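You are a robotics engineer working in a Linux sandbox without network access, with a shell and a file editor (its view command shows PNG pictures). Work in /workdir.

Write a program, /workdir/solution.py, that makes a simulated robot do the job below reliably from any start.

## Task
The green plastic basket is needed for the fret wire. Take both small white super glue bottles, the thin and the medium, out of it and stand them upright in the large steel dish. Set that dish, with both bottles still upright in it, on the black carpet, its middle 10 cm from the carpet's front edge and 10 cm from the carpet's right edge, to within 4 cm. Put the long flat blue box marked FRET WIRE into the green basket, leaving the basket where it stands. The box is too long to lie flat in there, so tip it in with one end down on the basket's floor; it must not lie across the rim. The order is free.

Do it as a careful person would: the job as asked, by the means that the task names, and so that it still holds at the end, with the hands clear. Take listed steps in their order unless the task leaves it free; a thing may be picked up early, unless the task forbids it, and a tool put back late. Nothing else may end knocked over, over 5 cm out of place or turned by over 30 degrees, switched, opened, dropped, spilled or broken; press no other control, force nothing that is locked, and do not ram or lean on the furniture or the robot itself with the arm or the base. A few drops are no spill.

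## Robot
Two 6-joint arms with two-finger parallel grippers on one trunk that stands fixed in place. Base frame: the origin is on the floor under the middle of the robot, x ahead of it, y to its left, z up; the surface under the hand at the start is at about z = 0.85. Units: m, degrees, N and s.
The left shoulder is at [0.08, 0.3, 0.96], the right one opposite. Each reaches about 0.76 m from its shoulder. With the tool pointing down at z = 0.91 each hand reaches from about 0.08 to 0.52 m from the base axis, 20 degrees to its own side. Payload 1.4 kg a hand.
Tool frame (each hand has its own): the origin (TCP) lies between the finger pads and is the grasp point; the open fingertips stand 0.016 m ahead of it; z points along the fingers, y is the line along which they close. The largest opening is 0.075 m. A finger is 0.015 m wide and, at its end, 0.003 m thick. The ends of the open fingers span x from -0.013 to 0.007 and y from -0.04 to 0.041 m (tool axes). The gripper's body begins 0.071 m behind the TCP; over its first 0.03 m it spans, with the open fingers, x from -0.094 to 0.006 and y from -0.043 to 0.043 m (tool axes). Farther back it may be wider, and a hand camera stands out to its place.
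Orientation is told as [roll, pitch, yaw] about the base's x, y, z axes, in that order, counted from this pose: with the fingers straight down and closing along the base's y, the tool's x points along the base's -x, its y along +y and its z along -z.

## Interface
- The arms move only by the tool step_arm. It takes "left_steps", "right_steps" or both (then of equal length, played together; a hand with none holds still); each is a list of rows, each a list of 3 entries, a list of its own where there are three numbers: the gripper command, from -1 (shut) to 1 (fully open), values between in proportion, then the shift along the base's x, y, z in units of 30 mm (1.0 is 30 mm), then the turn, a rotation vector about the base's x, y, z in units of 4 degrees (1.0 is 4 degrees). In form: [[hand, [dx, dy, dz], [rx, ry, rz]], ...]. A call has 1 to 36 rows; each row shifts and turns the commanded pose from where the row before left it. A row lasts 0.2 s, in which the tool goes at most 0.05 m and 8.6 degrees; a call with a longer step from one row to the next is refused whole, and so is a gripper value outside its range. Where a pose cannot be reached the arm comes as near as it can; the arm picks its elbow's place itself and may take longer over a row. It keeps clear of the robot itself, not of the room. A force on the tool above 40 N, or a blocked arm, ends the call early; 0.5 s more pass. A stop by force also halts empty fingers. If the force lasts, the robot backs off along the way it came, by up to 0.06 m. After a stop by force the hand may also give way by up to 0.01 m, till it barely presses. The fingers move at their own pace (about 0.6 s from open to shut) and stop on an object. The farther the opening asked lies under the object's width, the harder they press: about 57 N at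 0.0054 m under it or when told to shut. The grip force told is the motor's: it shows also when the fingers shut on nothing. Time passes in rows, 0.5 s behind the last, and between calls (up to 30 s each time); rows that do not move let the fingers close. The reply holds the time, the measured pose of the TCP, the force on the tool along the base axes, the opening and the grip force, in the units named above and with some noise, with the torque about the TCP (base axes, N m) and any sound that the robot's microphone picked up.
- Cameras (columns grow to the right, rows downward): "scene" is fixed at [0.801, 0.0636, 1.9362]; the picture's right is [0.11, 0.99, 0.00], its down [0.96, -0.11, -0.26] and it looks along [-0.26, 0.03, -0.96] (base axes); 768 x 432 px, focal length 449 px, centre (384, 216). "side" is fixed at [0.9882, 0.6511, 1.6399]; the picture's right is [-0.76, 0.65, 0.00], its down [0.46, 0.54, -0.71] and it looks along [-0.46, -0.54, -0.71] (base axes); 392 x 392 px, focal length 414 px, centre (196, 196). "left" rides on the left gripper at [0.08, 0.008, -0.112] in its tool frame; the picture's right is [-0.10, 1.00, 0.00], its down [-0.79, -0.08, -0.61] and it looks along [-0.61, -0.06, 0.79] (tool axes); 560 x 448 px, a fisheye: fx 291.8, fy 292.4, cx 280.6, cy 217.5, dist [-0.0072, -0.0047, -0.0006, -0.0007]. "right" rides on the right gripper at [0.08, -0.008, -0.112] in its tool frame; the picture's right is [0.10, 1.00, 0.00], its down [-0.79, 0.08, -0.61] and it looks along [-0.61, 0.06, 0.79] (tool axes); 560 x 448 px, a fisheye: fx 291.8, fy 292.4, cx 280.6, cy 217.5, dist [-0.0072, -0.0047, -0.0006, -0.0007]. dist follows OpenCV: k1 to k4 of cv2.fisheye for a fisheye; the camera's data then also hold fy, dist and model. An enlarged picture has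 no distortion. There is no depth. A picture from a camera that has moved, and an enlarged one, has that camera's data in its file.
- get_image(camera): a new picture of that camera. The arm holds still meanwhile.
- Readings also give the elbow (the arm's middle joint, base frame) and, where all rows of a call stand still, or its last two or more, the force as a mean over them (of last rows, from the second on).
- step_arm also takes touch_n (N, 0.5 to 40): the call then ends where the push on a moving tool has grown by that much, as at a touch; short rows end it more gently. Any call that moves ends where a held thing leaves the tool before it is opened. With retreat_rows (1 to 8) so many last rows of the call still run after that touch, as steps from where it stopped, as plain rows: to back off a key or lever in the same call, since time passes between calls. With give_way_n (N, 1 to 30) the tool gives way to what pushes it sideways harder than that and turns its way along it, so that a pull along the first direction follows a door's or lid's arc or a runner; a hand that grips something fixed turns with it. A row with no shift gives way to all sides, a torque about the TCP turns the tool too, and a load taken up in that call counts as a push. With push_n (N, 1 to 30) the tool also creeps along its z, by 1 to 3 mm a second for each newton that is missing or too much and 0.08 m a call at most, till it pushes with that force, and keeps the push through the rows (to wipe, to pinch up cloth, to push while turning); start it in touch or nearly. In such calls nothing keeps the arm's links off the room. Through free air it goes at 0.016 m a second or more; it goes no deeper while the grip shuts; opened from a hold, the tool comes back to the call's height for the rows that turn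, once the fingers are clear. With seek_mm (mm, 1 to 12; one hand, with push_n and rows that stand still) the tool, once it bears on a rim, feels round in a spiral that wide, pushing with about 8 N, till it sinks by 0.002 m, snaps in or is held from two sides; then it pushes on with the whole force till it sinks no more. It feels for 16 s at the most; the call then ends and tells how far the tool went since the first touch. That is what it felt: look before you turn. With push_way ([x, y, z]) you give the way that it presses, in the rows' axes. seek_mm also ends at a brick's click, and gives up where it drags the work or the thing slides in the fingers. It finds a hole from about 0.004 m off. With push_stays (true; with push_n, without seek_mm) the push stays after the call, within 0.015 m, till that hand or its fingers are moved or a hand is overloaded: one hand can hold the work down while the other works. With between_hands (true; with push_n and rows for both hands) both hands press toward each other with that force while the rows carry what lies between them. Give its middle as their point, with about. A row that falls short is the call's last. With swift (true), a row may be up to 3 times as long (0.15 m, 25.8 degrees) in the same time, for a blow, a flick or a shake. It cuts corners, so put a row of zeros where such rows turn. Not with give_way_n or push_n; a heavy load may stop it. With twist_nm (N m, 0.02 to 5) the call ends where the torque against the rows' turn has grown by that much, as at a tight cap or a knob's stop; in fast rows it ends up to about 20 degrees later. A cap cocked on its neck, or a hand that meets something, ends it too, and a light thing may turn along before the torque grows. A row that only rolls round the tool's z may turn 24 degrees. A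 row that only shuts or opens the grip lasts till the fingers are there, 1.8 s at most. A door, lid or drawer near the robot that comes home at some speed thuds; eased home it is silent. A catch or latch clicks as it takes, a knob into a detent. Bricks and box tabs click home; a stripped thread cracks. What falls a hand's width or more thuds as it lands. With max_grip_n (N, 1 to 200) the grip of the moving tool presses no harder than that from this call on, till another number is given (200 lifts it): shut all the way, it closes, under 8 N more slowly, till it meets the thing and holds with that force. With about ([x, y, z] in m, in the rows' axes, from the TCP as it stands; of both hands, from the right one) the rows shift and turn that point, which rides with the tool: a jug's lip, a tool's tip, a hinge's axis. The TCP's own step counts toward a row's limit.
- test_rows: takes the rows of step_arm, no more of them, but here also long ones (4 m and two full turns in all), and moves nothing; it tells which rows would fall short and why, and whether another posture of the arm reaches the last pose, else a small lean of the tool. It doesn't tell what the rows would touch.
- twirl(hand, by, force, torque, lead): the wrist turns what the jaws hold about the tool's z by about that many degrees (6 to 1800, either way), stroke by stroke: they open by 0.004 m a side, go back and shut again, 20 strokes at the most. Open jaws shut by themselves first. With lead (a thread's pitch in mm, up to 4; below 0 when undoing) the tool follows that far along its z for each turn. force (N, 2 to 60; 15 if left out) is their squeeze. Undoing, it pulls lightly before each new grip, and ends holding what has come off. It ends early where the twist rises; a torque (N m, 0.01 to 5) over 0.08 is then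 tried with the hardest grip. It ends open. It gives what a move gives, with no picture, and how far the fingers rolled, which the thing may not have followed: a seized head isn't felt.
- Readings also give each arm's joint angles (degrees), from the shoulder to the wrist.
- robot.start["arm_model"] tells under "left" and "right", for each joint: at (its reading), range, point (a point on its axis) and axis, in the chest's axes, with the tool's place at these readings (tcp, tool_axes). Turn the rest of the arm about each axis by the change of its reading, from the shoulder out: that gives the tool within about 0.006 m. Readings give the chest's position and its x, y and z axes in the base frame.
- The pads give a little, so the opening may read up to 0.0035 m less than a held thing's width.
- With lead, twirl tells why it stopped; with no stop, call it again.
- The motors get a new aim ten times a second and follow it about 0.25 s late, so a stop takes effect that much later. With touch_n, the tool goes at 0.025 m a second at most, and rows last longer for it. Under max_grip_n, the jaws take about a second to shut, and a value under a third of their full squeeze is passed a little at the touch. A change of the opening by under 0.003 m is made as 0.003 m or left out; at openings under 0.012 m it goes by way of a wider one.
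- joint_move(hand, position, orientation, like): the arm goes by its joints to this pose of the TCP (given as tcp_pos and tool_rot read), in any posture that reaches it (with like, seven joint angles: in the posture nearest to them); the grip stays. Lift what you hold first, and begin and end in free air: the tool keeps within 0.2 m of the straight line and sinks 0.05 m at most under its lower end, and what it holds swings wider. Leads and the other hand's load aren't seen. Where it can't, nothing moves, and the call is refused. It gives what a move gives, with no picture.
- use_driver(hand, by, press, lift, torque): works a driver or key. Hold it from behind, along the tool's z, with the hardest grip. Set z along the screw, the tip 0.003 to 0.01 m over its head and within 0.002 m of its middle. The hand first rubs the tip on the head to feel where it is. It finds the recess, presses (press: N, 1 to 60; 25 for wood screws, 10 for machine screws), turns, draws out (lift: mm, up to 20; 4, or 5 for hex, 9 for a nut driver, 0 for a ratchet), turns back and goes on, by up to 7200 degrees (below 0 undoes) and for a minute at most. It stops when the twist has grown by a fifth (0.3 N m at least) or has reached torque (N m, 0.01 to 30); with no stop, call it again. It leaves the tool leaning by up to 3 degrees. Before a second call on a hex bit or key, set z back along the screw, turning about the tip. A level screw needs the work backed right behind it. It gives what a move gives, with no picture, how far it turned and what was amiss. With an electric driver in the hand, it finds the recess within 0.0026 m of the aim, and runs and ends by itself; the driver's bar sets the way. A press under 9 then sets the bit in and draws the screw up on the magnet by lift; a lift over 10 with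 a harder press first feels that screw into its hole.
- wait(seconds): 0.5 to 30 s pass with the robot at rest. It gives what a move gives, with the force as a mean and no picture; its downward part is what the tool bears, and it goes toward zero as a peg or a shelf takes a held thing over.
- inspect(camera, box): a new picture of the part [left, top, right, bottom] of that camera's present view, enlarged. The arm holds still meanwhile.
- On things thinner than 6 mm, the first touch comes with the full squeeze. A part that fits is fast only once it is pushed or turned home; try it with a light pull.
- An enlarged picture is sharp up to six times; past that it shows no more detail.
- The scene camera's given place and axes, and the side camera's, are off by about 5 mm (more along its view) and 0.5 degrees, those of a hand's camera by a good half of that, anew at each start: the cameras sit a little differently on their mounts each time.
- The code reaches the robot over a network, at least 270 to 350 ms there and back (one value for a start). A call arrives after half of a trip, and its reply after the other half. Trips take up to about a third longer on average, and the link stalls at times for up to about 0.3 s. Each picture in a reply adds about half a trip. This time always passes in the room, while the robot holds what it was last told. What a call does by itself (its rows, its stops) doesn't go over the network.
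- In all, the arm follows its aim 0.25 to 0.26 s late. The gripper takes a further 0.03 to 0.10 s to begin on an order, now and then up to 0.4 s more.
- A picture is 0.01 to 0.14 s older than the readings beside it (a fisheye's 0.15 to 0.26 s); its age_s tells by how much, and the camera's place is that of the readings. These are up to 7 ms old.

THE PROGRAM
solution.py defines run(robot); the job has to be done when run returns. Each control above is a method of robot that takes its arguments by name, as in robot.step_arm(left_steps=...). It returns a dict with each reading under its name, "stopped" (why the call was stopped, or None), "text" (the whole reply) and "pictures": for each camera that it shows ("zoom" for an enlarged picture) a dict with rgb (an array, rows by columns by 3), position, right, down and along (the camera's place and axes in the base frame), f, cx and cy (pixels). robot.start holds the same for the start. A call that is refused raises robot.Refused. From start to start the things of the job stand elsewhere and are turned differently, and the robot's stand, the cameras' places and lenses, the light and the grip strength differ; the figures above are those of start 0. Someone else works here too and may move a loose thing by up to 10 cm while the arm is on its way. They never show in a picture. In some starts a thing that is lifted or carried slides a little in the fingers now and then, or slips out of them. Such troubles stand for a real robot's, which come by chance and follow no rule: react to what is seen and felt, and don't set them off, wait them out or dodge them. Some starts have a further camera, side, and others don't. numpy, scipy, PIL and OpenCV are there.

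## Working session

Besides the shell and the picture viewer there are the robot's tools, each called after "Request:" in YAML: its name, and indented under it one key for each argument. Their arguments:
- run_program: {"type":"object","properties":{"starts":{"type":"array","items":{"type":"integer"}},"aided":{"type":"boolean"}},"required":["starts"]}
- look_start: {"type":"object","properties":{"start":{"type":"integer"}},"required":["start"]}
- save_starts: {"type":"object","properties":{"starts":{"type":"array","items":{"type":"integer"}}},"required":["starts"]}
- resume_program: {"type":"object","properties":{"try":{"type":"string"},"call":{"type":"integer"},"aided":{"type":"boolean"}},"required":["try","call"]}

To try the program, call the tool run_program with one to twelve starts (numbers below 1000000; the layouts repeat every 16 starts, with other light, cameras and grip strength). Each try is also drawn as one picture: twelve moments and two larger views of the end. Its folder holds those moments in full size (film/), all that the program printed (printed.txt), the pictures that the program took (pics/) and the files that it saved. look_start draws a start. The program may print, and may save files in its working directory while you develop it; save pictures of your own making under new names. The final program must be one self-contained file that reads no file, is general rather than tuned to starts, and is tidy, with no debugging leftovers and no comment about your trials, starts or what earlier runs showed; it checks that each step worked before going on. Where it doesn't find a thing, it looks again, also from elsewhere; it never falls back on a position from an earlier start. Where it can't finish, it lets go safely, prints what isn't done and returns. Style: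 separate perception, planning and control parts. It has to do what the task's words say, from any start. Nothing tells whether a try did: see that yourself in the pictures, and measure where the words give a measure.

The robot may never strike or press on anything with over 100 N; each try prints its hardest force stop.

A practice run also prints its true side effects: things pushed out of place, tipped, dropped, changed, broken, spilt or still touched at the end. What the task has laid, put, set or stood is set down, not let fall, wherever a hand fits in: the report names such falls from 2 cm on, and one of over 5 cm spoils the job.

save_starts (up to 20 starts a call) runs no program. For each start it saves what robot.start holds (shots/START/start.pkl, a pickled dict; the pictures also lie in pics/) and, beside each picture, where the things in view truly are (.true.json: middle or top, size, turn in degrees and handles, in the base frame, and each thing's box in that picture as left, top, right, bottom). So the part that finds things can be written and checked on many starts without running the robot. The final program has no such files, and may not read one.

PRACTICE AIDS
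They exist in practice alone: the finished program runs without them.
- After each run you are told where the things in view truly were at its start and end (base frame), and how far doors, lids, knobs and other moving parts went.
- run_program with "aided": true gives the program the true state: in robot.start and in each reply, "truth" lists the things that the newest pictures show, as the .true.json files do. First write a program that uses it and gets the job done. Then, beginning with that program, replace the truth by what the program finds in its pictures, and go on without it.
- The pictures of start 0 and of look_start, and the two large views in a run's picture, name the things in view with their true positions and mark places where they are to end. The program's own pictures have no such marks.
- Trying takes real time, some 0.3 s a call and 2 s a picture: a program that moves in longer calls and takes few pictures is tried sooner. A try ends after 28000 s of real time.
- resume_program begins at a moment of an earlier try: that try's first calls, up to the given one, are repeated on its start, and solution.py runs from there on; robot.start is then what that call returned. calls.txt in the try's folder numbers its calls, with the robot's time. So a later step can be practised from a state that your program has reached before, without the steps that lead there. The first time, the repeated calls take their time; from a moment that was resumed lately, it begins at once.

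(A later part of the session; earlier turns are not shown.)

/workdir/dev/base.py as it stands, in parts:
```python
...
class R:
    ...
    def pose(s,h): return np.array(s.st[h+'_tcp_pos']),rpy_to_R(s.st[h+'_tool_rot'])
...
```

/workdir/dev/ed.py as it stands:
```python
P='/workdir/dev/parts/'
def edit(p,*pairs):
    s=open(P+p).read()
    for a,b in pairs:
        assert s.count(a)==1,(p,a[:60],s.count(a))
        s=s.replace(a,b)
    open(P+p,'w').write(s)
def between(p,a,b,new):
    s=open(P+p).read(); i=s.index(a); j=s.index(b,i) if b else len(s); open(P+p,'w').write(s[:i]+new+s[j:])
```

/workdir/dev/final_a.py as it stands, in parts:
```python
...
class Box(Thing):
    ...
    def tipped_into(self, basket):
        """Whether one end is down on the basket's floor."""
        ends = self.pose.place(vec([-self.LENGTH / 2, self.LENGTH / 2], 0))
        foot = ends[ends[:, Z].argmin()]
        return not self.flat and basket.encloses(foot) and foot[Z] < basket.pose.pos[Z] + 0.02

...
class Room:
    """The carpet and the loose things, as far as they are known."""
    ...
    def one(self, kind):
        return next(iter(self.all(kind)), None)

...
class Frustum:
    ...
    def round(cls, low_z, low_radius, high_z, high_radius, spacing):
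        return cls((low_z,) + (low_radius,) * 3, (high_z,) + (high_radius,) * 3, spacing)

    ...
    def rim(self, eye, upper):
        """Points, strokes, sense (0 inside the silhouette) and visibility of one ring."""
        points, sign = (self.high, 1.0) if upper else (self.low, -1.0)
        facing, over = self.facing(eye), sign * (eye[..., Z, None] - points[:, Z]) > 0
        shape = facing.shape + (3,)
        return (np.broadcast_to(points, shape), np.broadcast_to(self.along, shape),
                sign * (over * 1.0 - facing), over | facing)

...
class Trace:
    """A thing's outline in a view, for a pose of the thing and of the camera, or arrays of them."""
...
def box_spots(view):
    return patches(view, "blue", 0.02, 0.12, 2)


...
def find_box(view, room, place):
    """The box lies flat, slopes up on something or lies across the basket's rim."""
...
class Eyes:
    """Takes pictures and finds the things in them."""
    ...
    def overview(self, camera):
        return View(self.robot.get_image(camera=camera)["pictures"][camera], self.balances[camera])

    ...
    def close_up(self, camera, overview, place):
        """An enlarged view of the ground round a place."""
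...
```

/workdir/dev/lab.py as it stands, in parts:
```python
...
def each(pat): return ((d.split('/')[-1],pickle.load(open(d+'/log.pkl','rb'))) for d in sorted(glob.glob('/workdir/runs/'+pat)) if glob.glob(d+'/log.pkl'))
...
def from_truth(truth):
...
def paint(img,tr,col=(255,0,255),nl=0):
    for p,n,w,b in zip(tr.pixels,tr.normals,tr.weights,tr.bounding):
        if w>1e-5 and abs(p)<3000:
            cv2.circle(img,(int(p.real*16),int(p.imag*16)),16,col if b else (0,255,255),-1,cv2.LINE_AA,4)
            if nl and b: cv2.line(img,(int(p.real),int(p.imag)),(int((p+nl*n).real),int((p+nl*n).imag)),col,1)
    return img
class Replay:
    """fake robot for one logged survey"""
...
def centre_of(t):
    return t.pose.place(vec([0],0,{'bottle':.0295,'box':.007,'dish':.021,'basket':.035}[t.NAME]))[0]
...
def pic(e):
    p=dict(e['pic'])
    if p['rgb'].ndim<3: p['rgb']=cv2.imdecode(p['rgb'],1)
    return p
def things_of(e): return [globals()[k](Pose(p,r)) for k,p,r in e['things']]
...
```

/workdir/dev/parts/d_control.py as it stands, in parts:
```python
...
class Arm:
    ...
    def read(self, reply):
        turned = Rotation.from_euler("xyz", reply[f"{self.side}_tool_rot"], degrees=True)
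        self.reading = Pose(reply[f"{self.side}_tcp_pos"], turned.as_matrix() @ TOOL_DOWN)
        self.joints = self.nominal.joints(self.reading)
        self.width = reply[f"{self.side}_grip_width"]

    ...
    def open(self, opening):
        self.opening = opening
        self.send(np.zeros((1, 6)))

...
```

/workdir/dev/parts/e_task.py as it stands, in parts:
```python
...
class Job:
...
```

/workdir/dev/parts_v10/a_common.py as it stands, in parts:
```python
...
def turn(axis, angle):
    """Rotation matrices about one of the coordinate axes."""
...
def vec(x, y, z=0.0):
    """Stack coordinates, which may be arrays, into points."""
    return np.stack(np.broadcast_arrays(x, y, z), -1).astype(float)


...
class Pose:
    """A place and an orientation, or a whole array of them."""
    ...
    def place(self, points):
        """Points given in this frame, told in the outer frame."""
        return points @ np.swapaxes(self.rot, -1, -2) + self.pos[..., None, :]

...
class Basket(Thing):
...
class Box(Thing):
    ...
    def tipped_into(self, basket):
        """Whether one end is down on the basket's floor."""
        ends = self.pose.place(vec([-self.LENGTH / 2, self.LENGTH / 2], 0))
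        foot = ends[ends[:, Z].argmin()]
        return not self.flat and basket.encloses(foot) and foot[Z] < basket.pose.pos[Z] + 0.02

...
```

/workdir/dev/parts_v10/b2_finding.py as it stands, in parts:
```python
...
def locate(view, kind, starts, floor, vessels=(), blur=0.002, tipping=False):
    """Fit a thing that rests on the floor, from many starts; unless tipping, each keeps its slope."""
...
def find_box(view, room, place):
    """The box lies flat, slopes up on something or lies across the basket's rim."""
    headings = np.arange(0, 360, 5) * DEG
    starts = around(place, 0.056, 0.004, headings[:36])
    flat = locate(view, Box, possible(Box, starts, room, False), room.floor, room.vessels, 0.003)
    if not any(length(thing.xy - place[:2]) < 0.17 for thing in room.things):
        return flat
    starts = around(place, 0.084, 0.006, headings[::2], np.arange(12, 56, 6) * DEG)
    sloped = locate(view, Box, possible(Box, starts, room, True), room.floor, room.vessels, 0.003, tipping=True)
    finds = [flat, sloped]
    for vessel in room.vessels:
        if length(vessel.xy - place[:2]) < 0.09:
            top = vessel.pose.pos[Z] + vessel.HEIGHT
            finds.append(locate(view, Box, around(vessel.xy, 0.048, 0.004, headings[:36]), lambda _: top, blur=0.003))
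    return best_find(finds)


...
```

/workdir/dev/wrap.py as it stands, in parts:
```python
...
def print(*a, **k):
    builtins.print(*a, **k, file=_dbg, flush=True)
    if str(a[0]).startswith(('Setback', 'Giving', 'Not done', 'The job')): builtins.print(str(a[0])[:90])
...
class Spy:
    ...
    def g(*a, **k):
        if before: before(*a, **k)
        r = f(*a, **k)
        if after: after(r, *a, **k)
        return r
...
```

Request:
run_program:
  starts: [214,213,134,137,138,140]
  aided: true

```text
start 214: the program ran to its end; ended at 424 s after 189 calls; force stops 0; side effects: none; picture: runs/027_start214/film.png
truly, at the start (base frame, m): thin super glue bottle middle [0.452, 0.12, 0.883], turned -90.0 degrees; parts dish top [0.489, -0.209, 0.864], turned -40.0 degrees; medium super glue bottle middle [0.452, 0.06, 0.883], turned -90.0 degrees; steel parts dish middle [0.489, -0.209, 0.871], turned -40.0 degrees; black bench carpet top [0.74, 0.3, 0.856], turned -90.0 degrees; fret wire box middle [0.386, 0.456, 0.857], turned -16.0 degrees; used battery box middle [0.452, 0.09, 0.885], turned -90.0 degrees; glue nozzle cap middle [0.452, 0.12, 0.94], turned -90.0 degrees; glue nozzle cap middle [0.452, 0.06, 0.938], turned -90.0 degrees
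truly, at the end (base frame, m): thin super glue bottle middle [0.675, 0.211, 0.899], turned -42.0 degrees; parts dish top [0.681, 0.191, 0.87], turned -19.0 degrees; medium super glue bottle middle [0.683, 0.167, 0.899], turned 13.0 degrees; steel parts dish middle [0.681, 0.191, 0.877], turned -19.0 degrees; black bench carpet top [0.74, 0.3, 0.856], turned -90.0 degrees; fret wire box middle [0.451, 0.079, 0.899], turned 180.0 degrees; used battery box middle [0.452, 0.09, 0.885], turned -90.0 degrees
The job is done.

start 213: the program ran to its end; ended at 330 s after 146 calls; force stops 0; side effects: none; picture: runs/027_start213/film.png
truly, at the start (base frame, m): thin super glue bottle middle [0.452, 0.186, 0.883], turned -90.0 degrees; parts dish top [0.468, -0.002, 0.864], turned 175.0 degrees; medium super glue bottle middle [0.452, 0.126, 0.883], turned -90.0 degrees; steel parts dish middle [0.468, -0.002, 0.871], turned 175.0 degrees; black bench carpet top [0.74, 0.35, 0.856], turned -90.0 degrees; fret wire box middle [0.35, 0.52, 0.857], turned -172.0 degrees; used battery box middle [0.452, 0.156, 0.885], turned -90.0 degrees; glue nozzle cap middle [0.452, 0.186, 0.94], turned -90.0 degrees; glue nozzle cap middle [0.452, 0.126, 0.938], turned -90.0 degrees
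truly, at the end (base frame, m): thin super glue bottle middle [0.681, 0.26, 0.899], turned -51.0 degrees; parts dish top [0.687, 0.227, 0.87], turned 173.0 degrees; medium super glue bottle middle [0.676, 0.202, 0.899], turned -18.0 degrees; steel parts dish middle [0.687, 0.227, 0.877], turned 173.0 degrees; black bench carpet top [0.74, 0.35, 0.856], turned -90.0 degrees; fret wire box middle [0.451, 0.145, 0.899], turned 0.0 degrees; used battery box middle [0.452, 0.157, 0.885], turned -90.0 degrees
truly, parts that move: multimeter dial turns from 0 (shut) to 180 (open) degrees: 0 at the start, 0 to 0 on the way, 0 at the end
The job is done.

start 134: the program ran to its end; ended at 411 s after 186 calls; force stops 0; side effects: none; picture: runs/027_start134/film.png
truly, at the start (base frame, m): thin super glue bottle middle [0.452, 0.12, 0.883], turned -90.0 degrees; parts dish top [0.489, -0.209, 0.864], turned -40.0 degrees; medium super glue bottle middle [0.452, 0.06, 0.883], turned -90.0 degrees; steel parts dish middle [0.489, -0.209, 0.871], turned -40.0 degrees; black bench carpet top [0.74, 0.3, 0.856], turned -90.0 degrees; fret wire box middle [0.386, 0.456, 0.857], turned -16.0 degrees; used battery box middle [0.452, 0.09, 0.885], turned -90.0 degrees; glue nozzle cap middle [0.452, 0.12, 0.94], turned -90.0 degrees; glue nozzle cap middle [0.452, 0.06, 0.938], turned -90.0 degrees
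truly, at the end (base frame, m): thin super glue bottle middle [0.675, 0.217, 0.899], turned -48.0 degrees; parts dish top [0.672, 0.187, 0.87], turned -23.0 degrees; medium super glue bottle middle [0.67, 0.158, 0.899], turned -23.0 degrees; steel parts dish middle [0.672, 0.187, 0.877], turned -23.0 degrees; black bench carpet top [0.74, 0.3, 0.856], turned -90.0 degrees; fret wire box middle [0.451, 0.08, 0.899], turned -179.0 degrees; used battery box middle [0.452, 0.092, 0.885], turned -89.0 degrees
The job is done.

start 137: the program ran to its end; ended at 1590 s after 655 calls; force stops 0; side effects: none; picture: runs/027_start137/film.png
truly, at the start (base frame, m): thin super glue bottle middle [0.452, 0.068, 0.883], turned -90.0 degrees; parts dish top [0.477, -0.186, 0.864], turned 146.0 degrees; medium super glue bottle middle [0.452, 0.008, 0.883], turned -90.0 degrees; steel parts dish middle [0.477, -0.186, 0.871], turned 146.0 degrees; black bench carpet top [0.74, 0.3, 0.856], turned -90.0 degrees; fret wire box middle [0.401, 0.411, 0.857], turned -118.0 degrees; used battery box middle [0.452, 0.038, 0.885], turned -90.0 degrees; glue nozzle cap middle [0.452, 0.068, 0.94], turned -90.0 degrees; glue nozzle cap middle [0.452, 0.008, 0.938], turned -90.0 degrees
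truly, at the end (base frame, m): thin super glue bottle middle [0.672, 0.174, 0.899], turned 179.0 degrees; parts dish top [0.69, 0.183, 0.87], turned 156.0 degrees; medium super glue bottle middle [0.714, 0.202, 0.899], turned 179.0 degrees; steel parts dish middle [0.69, 0.183, 0.877], turned 156.0 degrees; black bench carpet top [0.74, 0.3, 0.856], turned -90.0 degrees; fret wire box middle [0.458, 0.026, 0.899], turned -178.0 degrees; used battery box middle [0.459, 0.037, 0.885], turned -88.0 degrees
truly, parts that move: multimeter dial turns from 0 (shut) to 180 (open) degrees: 0 at the start, 0 to 0 on the way, 0 at the end
Setback: the left hand feels no ground.
Setback: the right hand feels no ground.
Setback: the left hand feels no ground.
Setback: the basket is not where it was seen.
Setback: the box has slid in the fingers.
Setback: the fingers missed the box.
Setback: the left hand feels no ground.
Setback: the left hand feels no ground.
Setback: the basket is not where it was seen.
Setback: the left hand feels no ground.
Setback: the left hand feels no ground.
Setback: the right hand feels no ground.
Setback: the fingers missed the box.
Setback: the basket is not where it was seen.
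Setback: the left hand feels no ground.
Setback: the left hand feels no ground.
Not done: the box tipped into the basket.

start 138: the program ran to its end; ended at 459 s after 187 calls; force stops 0; side effects: none; picture: runs/027_start138/film.png
truly, at the start (base frame, m): thin super glue bottle middle [0.452, -0.064, 0.883], turned -90.0 degrees; parts dish top [0.492, -0.374, 0.864], turned -20.0 degrees; medium super glue bottle middle [0.452, -0.124, 0.883], turned -90.0 degrees; steel parts dish middle [0.492, -0.374, 0.871], turned -20.0 degrees; black bench carpet top [0.74, 0.3, 0.856], turned -90.0 degrees; fret wire box middle [0.536, 0.145, 0.857], turned 6.0 degrees; used battery box middle [0.452, -0.094, 0.885], turned -90.0 degrees; glue nozzle cap middle [0.452, -0.124, 0.938], turned -90.0 degrees; glue nozzle cap middle [0.452, -0.064, 0.94], turned -90.0 degrees
truly, at the end (base frame, m): thin super glue bottle middle [0.666, 0.18, 0.899], turned 132.0 degrees; parts dish top [0.694, 0.186, 0.87], turned -23.0 degrees; medium super glue bottle middle [0.717, 0.204, 0.899], turned 156.0 degrees; steel parts dish middle [0.694, 0.186, 0.877], turned -23.0 degrees; black bench carpet top [0.74, 0.3, 0.856], turned -90.0 degrees; fret wire box middle [0.449, -0.105, 0.899], turned 0.0 degrees; used battery box middle [0.452, -0.094, 0.885], turned -90.0 degrees
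truly, parts that move: multimeter dial turns from 0 (shut) to 180 (open) degrees: 0 at the start, 0 to 0 on the way, 0 at the end
The job is done.

start 140: the program ran to its end; ended at 442 s after 187 calls; force stops 0; side effects: none; picture: runs/027_start140/film.png
truly, at the start (base frame, m): thin super glue bottle middle [0.502, -0.021, 0.883], turned -90.0 degrees; parts dish top [0.532, -0.298, 0.864], turned -40.0 degrees; medium super glue bottle middle [0.502, -0.081, 0.883], turned -90.0 degrees; steel parts dish middle [0.532, -0.298, 0.871], turned -40.0 degrees; black bench carpet top [0.79, 0.3, 0.856], turned -90.0 degrees; fret wire box middle [0.475, 0.324, 0.857], turned 171.0 degrees; used battery box middle [0.502, -0.051, 0.885], turned -90.0 degrees; glue nozzle cap middle [0.502, -0.081, 0.938], turned -90.0 degrees; glue nozzle cap middle [0.502, -0.021, 0.94], turned -90.0 degrees
truly, at the end (base frame, m): thin super glue bottle middle [0.707, 0.187, 0.899], turned 135.0 degrees; parts dish top [0.734, 0.19, 0.87], turned -25.0 degrees; medium super glue bottle middle [0.76, 0.2, 0.899], turned -170.0 degrees; steel parts dish middle [0.734, 0.19, 0.877], turned -25.0 degrees; black bench carpet top [0.79, 0.3, 0.856], turned -90.0 degrees; fret wire box middle [0.503, -0.062, 0.899], turned 0.0 degrees; used battery box middle [0.502, -0.051, 0.885], turned -90.0 degrees
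truly, parts that move: multimeter dial turns from 0 (shut) to 180 (open) degrees: 0 at the start, 0 to 0 on the way, 0 at the end
The job is done.
```

```bash
cd /workdir && python3 dev/summ.py '027_start137' | cut -c1-260; grep -h REACH runs/027*/debug.txt | cut -c1-200 | head
```

```text
027_start137 
  bottle R m-1.10 a9/.96 a1/.90 a8/.98 b1 down(0,0,0,0,0) 
  bottle R m-0.19 a4/.95 a1/.65 a3/.88 b-0 down(1,0,0,0,0) 
  dish L m-1.53 top0.878 a8/.86 a1/.77 b-7 down(6,6,6,0,0) 
  box L m-0.31 a12/.96 a8/.95 a1/.93 b6 g1.8/0.95 a4/.93 b-5 down(0,0,0,32,0) 
  box L m-2.44 a7/.57 a4/.79 a0/.80 b2 g-25.3/0.94 a3/.88 b-1 down(0,0,0,34,0) 
  box L m-2.68 a4/.71 a1/.87 a1/.73 <S:left hand feels no ground.> 
  box R m-2.80 a4/.92 a1/.77 a1/.73 <S:right hand feels no ground.> 
  box L m-3.52 a2/.81 a6/.98 a5/.86 <S:left hand feels no ground.> 
  box R m-4.11 a2/.78 a5/.98 a5/.83 b-15 g30.5/0.86 a1/.78 b-0 down(0,0,0,34,0) 
  box L m-4.16 a17/.09NO <S:basket is not where it was seen.> 
  box L m-4.50 a3/.83 a3/.78 a1/.84 b-13 g-28.4/0.93 <PUT BACK Setback('the box has slid in the finger> b-81 down(0,0,0,30,0) <S:box has slid in the fingers.> 
  box L m-5.35 a3/.85 a5/.80 a2/.83 b9 <S:fingers missed the box.> 
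  box L m-5.34 a2/.87 a3/.83 a7/.91 a6/.91 <S:left hand feels no ground.> 
  box L m-4.01 a6/.74 a4/.74 <S:left hand feels no ground.> 
  box L m-6.14 a19/.21NO <S:basket is not where it was seen.> 
  box L m-6.55 a2/.86 a3/.92 a7/.90 <S:left hand feels no ground.> 
  box L m-7.40 a2/.82 a3/.80 a2/.81 <S:left hand feels no ground.> 
  box R m-7.52 a2/.93 a2/.79 a1/.76 <S:right hand feels no ground.> 
  box L m-8.09 a5/.86 a2/.83 a2/.81 b15 <S:fingers missed the box.> 
  box L m-7.96 a24/.24NO <S:basket is not where it was seen.> 
  box L m-8.64 a2/.86 a3/.88 a6/.95 <S:left hand feels no ground.> 
  box L m-8.86 a3/.88 a6/.82 a4/.88 <S:left hand feels no ground.> <Not done: the box tipped into the basket.>
```

View /workdir/runs/027_start137/film.png

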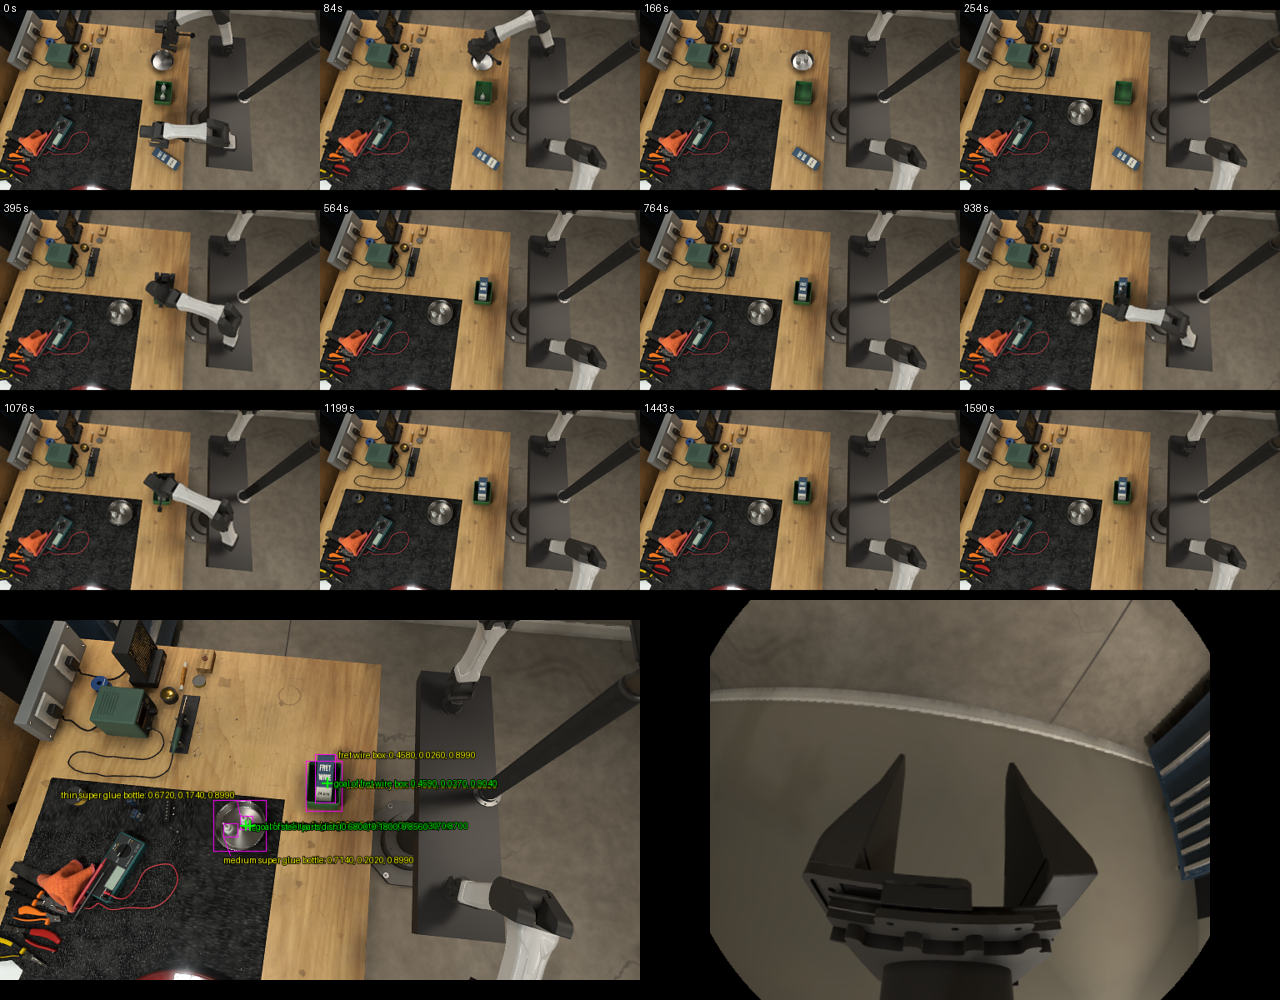

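```bash
cd /workdir && grep -A1 "SURVEY" runs/027_start137/debug.txt | grep -o -E "box\[[^]]*\](t[0-9]+)?|fret \[[^|]*" | paste - - | sed -n '4,10p'; cat dev/lab.py; ls dev/v*.py; head -30 dev/v7.py
```

```text
box[0.41  0.417]	fret [0.401 0.411 0.857] y-118 t0 
box[0.462 0.027]	fret [0.452 0.027 0.899] y180 t29 
box[0.463 0.026]	fret [0.453 0.026 0.899] y180 t29 
box[0.463 0.026]	fret [0.453 0.026 0.899] y180 t29 
box[0.463 0.026]	fret [0.453 0.026 0.899] y180 t29 
box[0.464 0.026]	fret [0.454 0.026 0.899] y179 t29 
box[0.465 0.027]	fret [0.455 0.028 0.899] y180 t29 
import sys,pickle,glob,time,json
sys.path.insert(0,'/workdir/dev')
from cam import sheet
exec(''.join(open('/workdir/dev/parts/'+p).read() for p in ('a_common.py','b_perception.py','b2_finding.py','c_planning.py')))
np.set_printoptions(precision=3,suppress=True,linewidth=200)
def each(pat): return ((d.split('/')[-1],pickle.load(open(d+'/log.pkl','rb'))) for d in sorted(glob.glob('/workdir/runs/'+pat)) if glob.glob(d+'/log.pkl'))
def logs(pat): return list(each(pat))
def from_truth(truth):
    out={'bottles':[]}
    for t in truth:
        n=t['name']
        if n=='black bench carpet': out['carpet']=Carpet(Pose(np.array(t['top'])+[-0.16,-0.22,0]))
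        if 'centre' not in t or 'foot_top_z' not in t: continue
        pose=Pose([*t['centre'][:2],t['foot_top_z'][0]],turn(Z,t['yaw']*DEG))
        if 'super glue' in n: out['bottles'].append(Bottle(pose)); th=out['bottles'][-1]
        elif n=='steel parts dish': th=out['dish']=Dish(pose)
        elif n=='used battery box': th=out['basket']=Basket(pose)
        elif n=='fret wire box': th=out['box']=Box(pose@Pose(rot=turn(Z,np.pi/2)))
        else: continue
        th.tilt=t['tilt']; th.centre=np.array(t['centre'])
    return out
def paint(img,tr,col=(255,0,255),nl=0):
    for p,n,w,b in zip(tr.pixels,tr.normals,tr.weights,tr.bounding):
        if w>1e-5 and abs(p)<3000:
            cv2.circle(img,(int(p.real*16),int(p.imag*16)),16,col if b else (0,255,255),-1,cv2.LINE_AA,4)
            if nl and b: cv2.line(img,(int(p.real),int(p.imag)),(int((p+nl*n).real),int((p+nl*n).imag)),col,1)
    return img
class Replay:
    """fake robot for one logged survey"""
    def __init__(s,first,over,zooms): s.start={'pictures':{'scene':first}}; s.over=over; s.zooms=zooms; s.n=0
    def get_image(s,camera): return {'pictures':{'scene':s.over}}
    def inspect(s,camera,box):
        s.n+=1; p=s.over; c=np.array([(box[0]+box[2])/2,(box[1]+box[3])/2])
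        d=p['along']+(c[0]-p['cx'])/p['f']*np.array(p['right'])+(c[1]-p['cy'])/p['f']*np.array(p['down'])
        for z in s.zooms:
            zz=d@z['along']; u=np.array([z['cx']+z['f']*(d@z['right'])/zz,z['cy']+z['f']*(d@z['down'])/zz]); h,w=z['rgb'].shape[:2]
            if length(u-[w/2,h/2])/z['f']<0.04: return {'pictures':{'zoom':z}}
        q=dict(p); S=4; q['rgb']=cv2.resize(p['rgb'][box[1]:box[3],box[0]:box[2]],None,fx=S,fy=S,interpolation=cv2.INTER_CUBIC); q['f']=p['f']*S; q['cx']=(p['cx']-box[0])*S; q['cy']=(p['cy']-box[1])*S
        return {'pictures':{'zoom':q}}
def centre_of(t):
    return t.pose.place(vec([0],0,{'bottle':.0295,'box':.007,'dish':.021,'basket':.035}[t.NAME]))[0]
def compare(room,T):
    out=[]
    for th in room.things:
        c=T['bottles'] if th.NAME=='bottle' else [T[th.NAME]] if th.NAME in T else []
        if not c: out.append(th.NAME+' NOTRUTH'); continue
        t=min(c,key=lambda t:length(t.centre-centre_of(th))); d=(centre_of(th)-t.centre)*1000; tilt=np.degrees(np.arccos(min(1,th.pose.rot[2,2])))
        out.append('%s(%.0f %.0f %.0f%s)'%(th.NAME[:3],*d,' t%.0f/%.0f'%(tilt,t.tilt) if max(tilt,t.tilt)>2 else ''))
    return ' '.join(out)
def pic(e):
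    p=dict(e['pic'])
    if p['rgb'].ndim<3: p['rgb']=cv2.imdecode(p['rgb'],1)
    return p
def things_of(e): return [globals()[k](Pose(p,r)) for k,p,r in e['things']]
def balance(L,cam): return L[-1]['balances'][cam]
def overlay(e,bal=0.0):
    p=pic(e); v=View(p,bal); reading=Pose(*e['reading']); cam=reading.nudged(np.concatenate(e["error"]))@(reading.inverse()@v.camera)
    img=p['rgb'].copy(); T=things_of(e); ves=[t for t in T if isinstance(t,(Basket,Dish))]
    for t in T: paint(img,Trace(v,t,cam,[x for x in ves if x is not t]))
    return img
dev/v1.py
dev/v2.py
dev/v3.py
dev/v4.py
dev/v5.py
dev/v6.py
dev/v7.py
exec(open('/workdir/dev/lab.py').read())
ims=[]
for name,L in each(sys.argv[1]):
    for i,e in enumerate(L):
        if e['tag']=='align basket':
            ims.append(overlay(e,balance(L,e['camera'])))
            j=[x for x in L[i:] if x['tag'] in('above','down')]
            for x in j[:2]:
                p=pic(x); v=View(p); c=v.project(np.array([0.5,-0.05,0.9])); a=p['rgb'][int(c.imag)-56:int(c.imag)+56,int(c.real)-70:int(c.real)+70]
                ims.append(cv2.resize(a,None,fx=4,fy=4,interpolation=cv2.INTER_CUBIC))
            print([(t['name'],t['centre']) for t in e['truth'] if 'fret' in t['name']])
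cv2.imwrite('/workdir/pics/v.png',np.hstack(ims)[...,::-1])
```

```bash
cd /workdir && cat > dev/t20.py <<'EOF'
# box hypotheses in surveys where the box is truly tipped in
exec(open('/workdir/dev/lab.py').read())
ims=[]
_best=best_find
for name,L in each(sys.argv[1]):
    idx=[i for i,e in enumerate(L) if e['tag']=='room']
    done=0
    for a,b in zip([-1]+idx,idx):
        E=[e for e in L[a+1:b] if e['tag']=='survey']
        sc=[e for e in E if e['camera']=='scene']
        if not sc or not sc[0]['truth']: continue
        T=from_truth(sc[0]['truth'])
        if 'box' not in T or T['box'].tilt<10 or done>=int(sys.argv[2]): continue
        done+=1
        th=things_of(L[b]); carpet=[t for t in th if isinstance(t,Carpet)][0]; room=Room(carpet,[t for t in th if isinstance(t,(Basket,Dish))])
        eyes=Eyes.__new__(Eyes); eyes.robot=Replay(None,pic(sc[0]),[pic(e) for e in E if e['camera']=='zoom']); eyes.balances=L[-1]['balances']
        ov=eyes.overview('scene'); place=box_spots(ov)[0]; view=eyes.close_up('scene',ov,place)
        got=[]
        def best_find(f): got[:]=f; return _best(f)
        f=find_box(view,room,place); bas=room.one(Basket)
        off=T['basket'].centre-centre_of(bas)
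        print(name,'tilt',T['box'].tilt,'WRONG' if not f.thing.tipped_into(bas) else 'ok',' | '.join('-' if not g.thing else 's%.3f q%.2f t%.0f %s'%(g.score,g.quality,np.degrees(np.arccos(min(1,g.thing.pose.rot[2,2]))),((centre_of(g.thing)+off-T['box'].centre)*1000).round().astype(int)) for g in got),flush=True)
        if len(sys.argv)>3:
            ims+= [view.picture['rgb']]+[paint(view.picture['rgb'].copy(),Trace(view,g.thing,view.camera,room.vessels if k<2 else ())) for k,g in enumerate(got) if g.thing and k]
if ims: cv2.imwrite('/workdir/pics/v.png',np.hstack([cv2.resize(i,(520,520)) for i in ims[:3]])[...,::-1])
EOF
python3 dev/t20.py '027_start137' 1 p
```

```text
027_start137 tilt 29 WRONG s0.040 q0.95 t0 [  1 -27 -42] | s0.160 q0.91 t29 [ 0 -1  0] | s0.199 q0.81 t0 [ 0 -6 28]
```

View /workdir/pics/v.png

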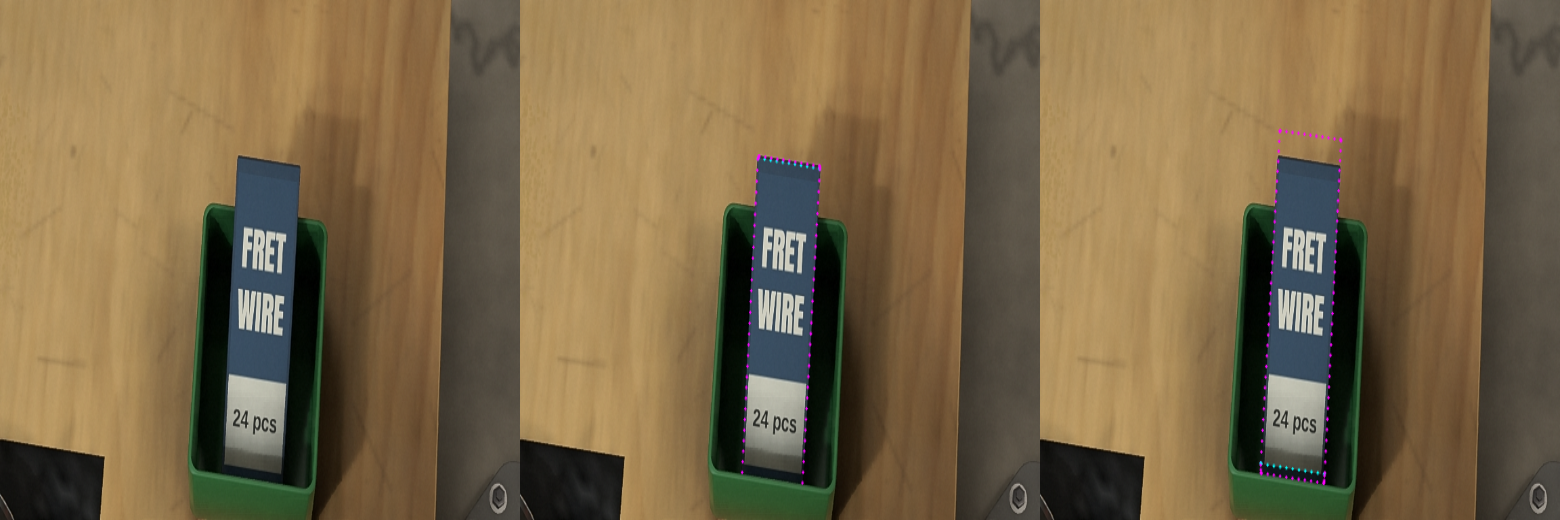

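```bash
cd /workdir && (python3 dev/t20.py '01[1345]*' 1 > /tmp/a.txt 2>&1 &); python3 dev/t20.py '0[12][37]*' 1 > /tmp/b.txt 2>&1; sleep 15; cat /tmp/a.txt /tmp/b.txt | sort -u | cut -c1-170
```

```text
011_start15 tilt 38 ok s0.079 q0.74 t0 [ 12   1 -47] | s0.221 q0.86 t37 [-1  0  0] | s0.143 q0.63 t0 [-13   0  19]
011_start44 tilt 29 ok s0.126 q0.87 t0 [-10 -13 -42] | s0.228 q0.89 t26 [-1  0 -4] | s0.145 q0.78 t0 [ 5  8 28]
011_start5 tilt 29 ok s0.101 q0.83 t0 [ -4  14 -42] | s0.242 q0.85 t30 [0 0 1] | s0.132 q0.74 t0 [ 3  8 28]
013_start21 tilt 29 ok s0.149 q0.94 t0 [ -5  -4 -42] | s0.291 q0.96 t31 [ 1 -1  2] | s0.200 q0.85 t0 [ 3 -6 28]
013_start41 tilt 29 ok s0.088 q0.96 t0 [  2 -28 -42] | s0.210 q0.92 t29 [1 0 0] | s0.194 q0.82 t0 [ 0 -6 28]
013_start7 tilt 29 ok s0.080 q0.72 t0 [ -6  18 -42] | s0.224 q0.90 t31 [0 0 2] | s0.115 q0.68 t0 [ 5 10 28]
014_start0 tilt 31 WRONG s0.108 q0.67 t0 [-14  17 -38] | s0.150 q0.89 t26 [-2  2 -7]
014_start10 tilt 29 ok s0.097 q0.89 t0 [ -8   3 -42] | s0.230 q0.88 t29 [0 0 0] | s0.140 q0.75 t0 [  4 -11  28]
014_start13 tilt 29 ok s0.081 q0.78 t0 [ -7  14 -42] | s0.227 q0.93 t29 [0 0 0] | s0.123 q0.72 t0 [ 6  8 28]
014_start18 tilt 38 ok s0.128 q0.94 t0 [ 18   1 -47] | s0.234 q0.88 t37 [-1  0  0] | s0.159 q0.81 t0 [-7  0 19]
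014_start3 tilt 35 WRONG s-0.024 q0.33 t0 [ -29 -114 -136] | s0.002 q0.39 t41 [ 21 -74 -85]
014_start8 tilt 29 ok s0.105 q0.91 t0 [ -9  -4 -42] | s0.259 q0.94 t31 [0 0 2] | s0.169 q0.83 t0 [ 4 -7 28]
015_start100 tilt 29 ok s0.034 q0.93 t0 [  1 -20 -42] | s0.189 q0.82 t46 [ 0 -2 17] | s0.179 q0.70 t0 [ 0  9 28]
015_start102 tilt 29 ok s0.104 q0.91 t0 [  5  -9 -42] | s0.219 q0.95 t35 [-1 -2  7] | s0.184 q0.79 t0 [-4 -6 28]
015_start107 tilt 29 ok s0.049 q0.71 t0 [ -1  26 -38] | s0.215 q0.95 t30 [0 0 1] | s0.132 q0.62 t0 [ 1 10 28]
015_start109 tilt 29 ok s0.115 q0.86 t0 [ -1 -17 -42] | s0.239 q0.87 t41 [ 1  0 13] | s0.212 q0.83 t0 [ 1  7 28]
015_start110 tilt 29 ok s0.095 q0.87 t0 [ -5   5 -42] | s0.215 q0.90 t30 [0 0 1] | s0.134 q0.78 t0 [ 3  7 28]
015_start112 tilt 29 ok s0.146 q0.93 t0 [  7 -13 -42] | s0.232 q0.96 t38 [-1 -1  9] | s0.160 q0.82 t0 [-3 -5 28]
015_start97 tilt 29 ok s0.123 q0.86 t0 [ -5 -35 -42] | s0.241 q0.97 t37 [  0 -17   9] | s0.210 q0.87 t0 [ 1 -7 28]
015_start98 tilt 29 ok s0.100 q0.89 t0 [ -4   3 -42] | s0.238 q0.89 t30 [-1  0  1] | s0.152 q0.77 t0 [  1 -12  28]
017_start107 tilt 29 ok s0.047 q0.60 t0 [ -1  15 -42] | s0.218 q0.94 t30 [0 0 1] | s0.129 q0.60 t0 [ 1 10 28]
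017_start114 tilt 29 ok s0.099 q0.78 t0 [  0   6 -42] | s0.206 q0.95 t30 [0 0 1] | s0.152 q0.85 t0 [  0 -15  28]
017_start116 tilt 29 ok s0.154 q0.89 t0 [  2 -19 -42] | s0.228 q0.82 t43 [-1 -3 14] | s0.195 q0.76 t0 [-2  8 28]
017_start119 tilt 29 ok s0.092 q0.83 t0 [  7  13 -42] | s0.206 q0.90 t29 [0 0 0] | s0.099 q0.67 t0 [ -2 -21  28]
017_start120 tilt 29 ok s0.110 q0.89 t0 [-11   4 -42] | s0.266 q0.97 t30 [0 0 1] | s0.144 q0.76 t0 [  5 -12  28]
017_start125 tilt 29 ok s0.098 q0.79 t0 [ -4  15 -42] | s0.190 q0.96 t28 [ 0 -1 -2] | s0.127 q0.74 t0 [ 6  5 28]
023_start109 tilt 29 ok s0.108 q0.87 t0 [ -2 -17 -42] | s0.237 q0.88 t41 [ 0  0 13] | s0.215 q0.83 t0 [ 1  7 28]
023_start113 tilt 29 ok s0.133 q0.94 t0 [ -7  -7 -42] | s0.257 q0.96 t31 [ 1 -2  3] | s0.191 q0.83 t0 [ 5 -6 28]
023_start127 tilt 38 ok s0.053 q0.71 t0 [-15  -7 -51] | s0.232 q0.87 t38 [0 1 0] | s0.126 q0.67 t0 [21  1 19]
023_start141 tilt 29 ok s0.064 q0.84 t0 [ 10  16 -42] | s0.174 q0.87 t29 [0 0 0] | s0.084 q0.61 t0 [ -3 -26  28]
027_start134 tilt 29 ok s0.101 q0.89 t0 [ -7  -9 -42] | s0.241 q0.93 t37 [1 1 9] | s0.173 q0.79 t0 [ 4 -5 28]
027_start137 tilt 29 WRONG s0.040 q0.95 t0 [  1 -27 -42] | s0.160 q0.91 t29 [ 0 -1  0] | s0.199 q0.81 t0 [ 0 -6 28]
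027_start138 tilt 29 ok s0.047 q0.84 t0 [ -5 -32 -42] | s0.196 q0.95 t39 [  0 -13  11] | s0.174 q0.85 t0 [ 2 -6 28]
027_start140 tilt 29 ok s0.073 q0.91 t0 [ -2 -19 -42] | s0.262 q0.88 t48 [ 0  1 19] | s0.200 q0.83 t0 [ 1 -7 28]
027_start213 tilt 29 ok s0.108 q0.88 t0 [-14   5 -42] | s0.252 q0.96 t31 [0 1 2] | s0.141 q0.75 t0 [  6 -10  28]
027_start214 tilt 29 ok s0.101 q0.94 t0 [ -7  -2 -42] | s0.252 q0.97 t29 [0 0 0] | s0.182 q0.81 t0 [ 4 -9 28]
```

```bash
cd /workdir && python3 - <<'EOF'
exec(open('/workdir/dev/ed.py').read())
edit('b2_finding.py',
('''    """The box lies flat, slopes up on something or lies across the basket's rim."""
''','''    """The box lies flat, slopes up on something or lies across a rim.

    Nothing hides it on a rim, so that pose scores high and must be borne out along its whole outline, too.
    """
'''),
('''    finds = [flat, sloped]
''','''    finds = [best_find([flat, sloped])]
'''),
('''headings[:36]), lambda _: top, blur=0.003))
    return best_find(finds)
''','''headings[:36]), lambda _: top, blur=0.003))
    return max(finds, key=lambda find: find.score + find.quality)
'''))
edit('a_common.py',
('''        ends = self.pose.place(vec([-self.LENGTH / 2, self.LENGTH / 2], 0))
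''','''        ends = self.pose.place(vec([-0.43 * self.LENGTH, 0.43 * self.LENGTH], 0))
'''))
s=open('/workdir/dev/t20.py').read()
s=s.replace("        def best_find(f): got[:]=f; return _best(f)\n","        def locate(*a,**k): got.append(_locate(*a,**k)); return got[-1]\n").replace("_best=best_find","_locate=locate")
s=s.replace("T['box'].tilt<10 or","(T['box'].tilt<10 and T['box'].centre[2]<.88) or").replace("'WRONG' if not f.thing.tipped_into(bas) else 'ok'","'WRONG' if f.thing.tipped_into(bas)!=(T['box'].tilt>10) else 'ok'")
open('/workdir/dev/t20.py','w').write(s)
EOF
cat > dev/x_rim.py <<'EOF'

# lay the box across the rim the first time, then let the program deal with it
_box_rest = box_rest; _count = [0]
def _across(basket, quarter):
    return basket.pose @ Pose(rot=turn(Z, quarter * np.pi / 2 + _twist)) @ Pose([_shift, 0, Basket.HEIGHT])
_rng = np.random.default_rng(int(time.time())); _twist = _rng.uniform(-.25, .25); _shift = _rng.uniform(-.007, .007)
box_rest = _across
_attempt = Job.attempt
def _attempt2(job, thing, plan):
    global box_rest
    _attempt(job, thing, plan)
    if isinstance(thing, Box) and not job.setbacks_in_a_row: box_rest = _box_rest
Job.attempt = _attempt2
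MOST_STEPS = 10
EOF
sh dev/build.sh x x_rim.py; python3 dev/t20.py '027_start137' 14 | cut -c1-170
```

```text
2154 ../solution.py
027_start137 tilt 29 ok s0.040 q0.95 t0 [  1 -27 -42] | s0.160 q0.91 t29 [ 0 -1  0] | s0.199 q0.81 t0 [ 0 -6 28]
027_start137 tilt 29 ok s0.042 q0.95 t0 [  1 -24 -42] | s0.169 q0.85 t37 [1 4 8] | s0.203 q0.81 t0 [ 1 -5 28]
027_start137 tilt 29 ok s0.043 q0.95 t0 [  1 -24 -42] | s0.195 q0.85 t49 [ 1 -1 20] | s0.205 q0.81 t0 [ 1 -5 28]
027_start137 tilt 29 WRONG s0.043 q0.95 t0 [  1 -24 -42] | s0.167 q0.83 t36 [1 4 8] | s0.203 q0.80 t0 [ 1 -5 28]
027_start137 tilt 29 ok s0.063 q0.96 t0 [  1 -24 -42] | s0.199 q0.87 t38 [ 1  4 10] | s0.202 q0.81 t0 [ 0 -5 28]
027_start137 tilt 29 ok s0.043 q0.93 t0 [  1 -27 -42] | s0.184 q0.94 t29 [ 0 -1  0] | s0.201 q0.81 t0 [ 0 -6 28]
027_start137 tilt 29 ok s0.042 q0.94 t0 [  1 -27 -42] | s0.185 q0.92 t31 [0 0 2] | s0.201 q0.81 t0 [ 0 -6 28]
027_start137 tilt 29 WRONG s0.046 q0.93 t0 [  1 -27 -42] | s0.168 q0.81 t48 [ 0 -2 19] | s0.198 q0.80 t0 [ 0 -6 28]
027_start137 tilt 29 ok s0.040 q0.93 t0 [  2 -27 -42] | s0.165 q0.94 t29 [ 1 -1  0] | s0.199 q0.81 t0 [ 0 -6 28]
027_start137 tilt 29 ok s0.040 q0.94 t0 [  2 -27 -42] | s0.162 q0.92 t29 [ 1 -1  0] | s0.197 q0.81 t0 [ 0 -6 28]
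027_start137 tilt 29 ok s0.042 q0.94 t0 [  2 -27 -42] | s0.163 q0.92 t29 [ 1 -1  0] | s0.197 q0.81 t0 [ 0 -6 28]
027_start137 tilt 29 ok s0.039 q0.95 t0 [  2 -27 -42] | s0.162 q0.92 t29 [ 1 -1  0] | s0.198 q0.80 t0 [ 0 -6 28]
027_start137 tilt 29 ok s0.040 q0.94 t0 [  2 -27 -42] | s0.163 q0.93 t29 [ 1 -1  0] | s0.197 q0.81 t0 [ 0 -6 28]
027_start137 tilt 29 ok s0.036 q0.94 t0 [  1 -27 -42] | s0.162 q0.92 t29 [ 0 -1  0] | s0.198 q0.81 t0 [-1 -6 28]
```

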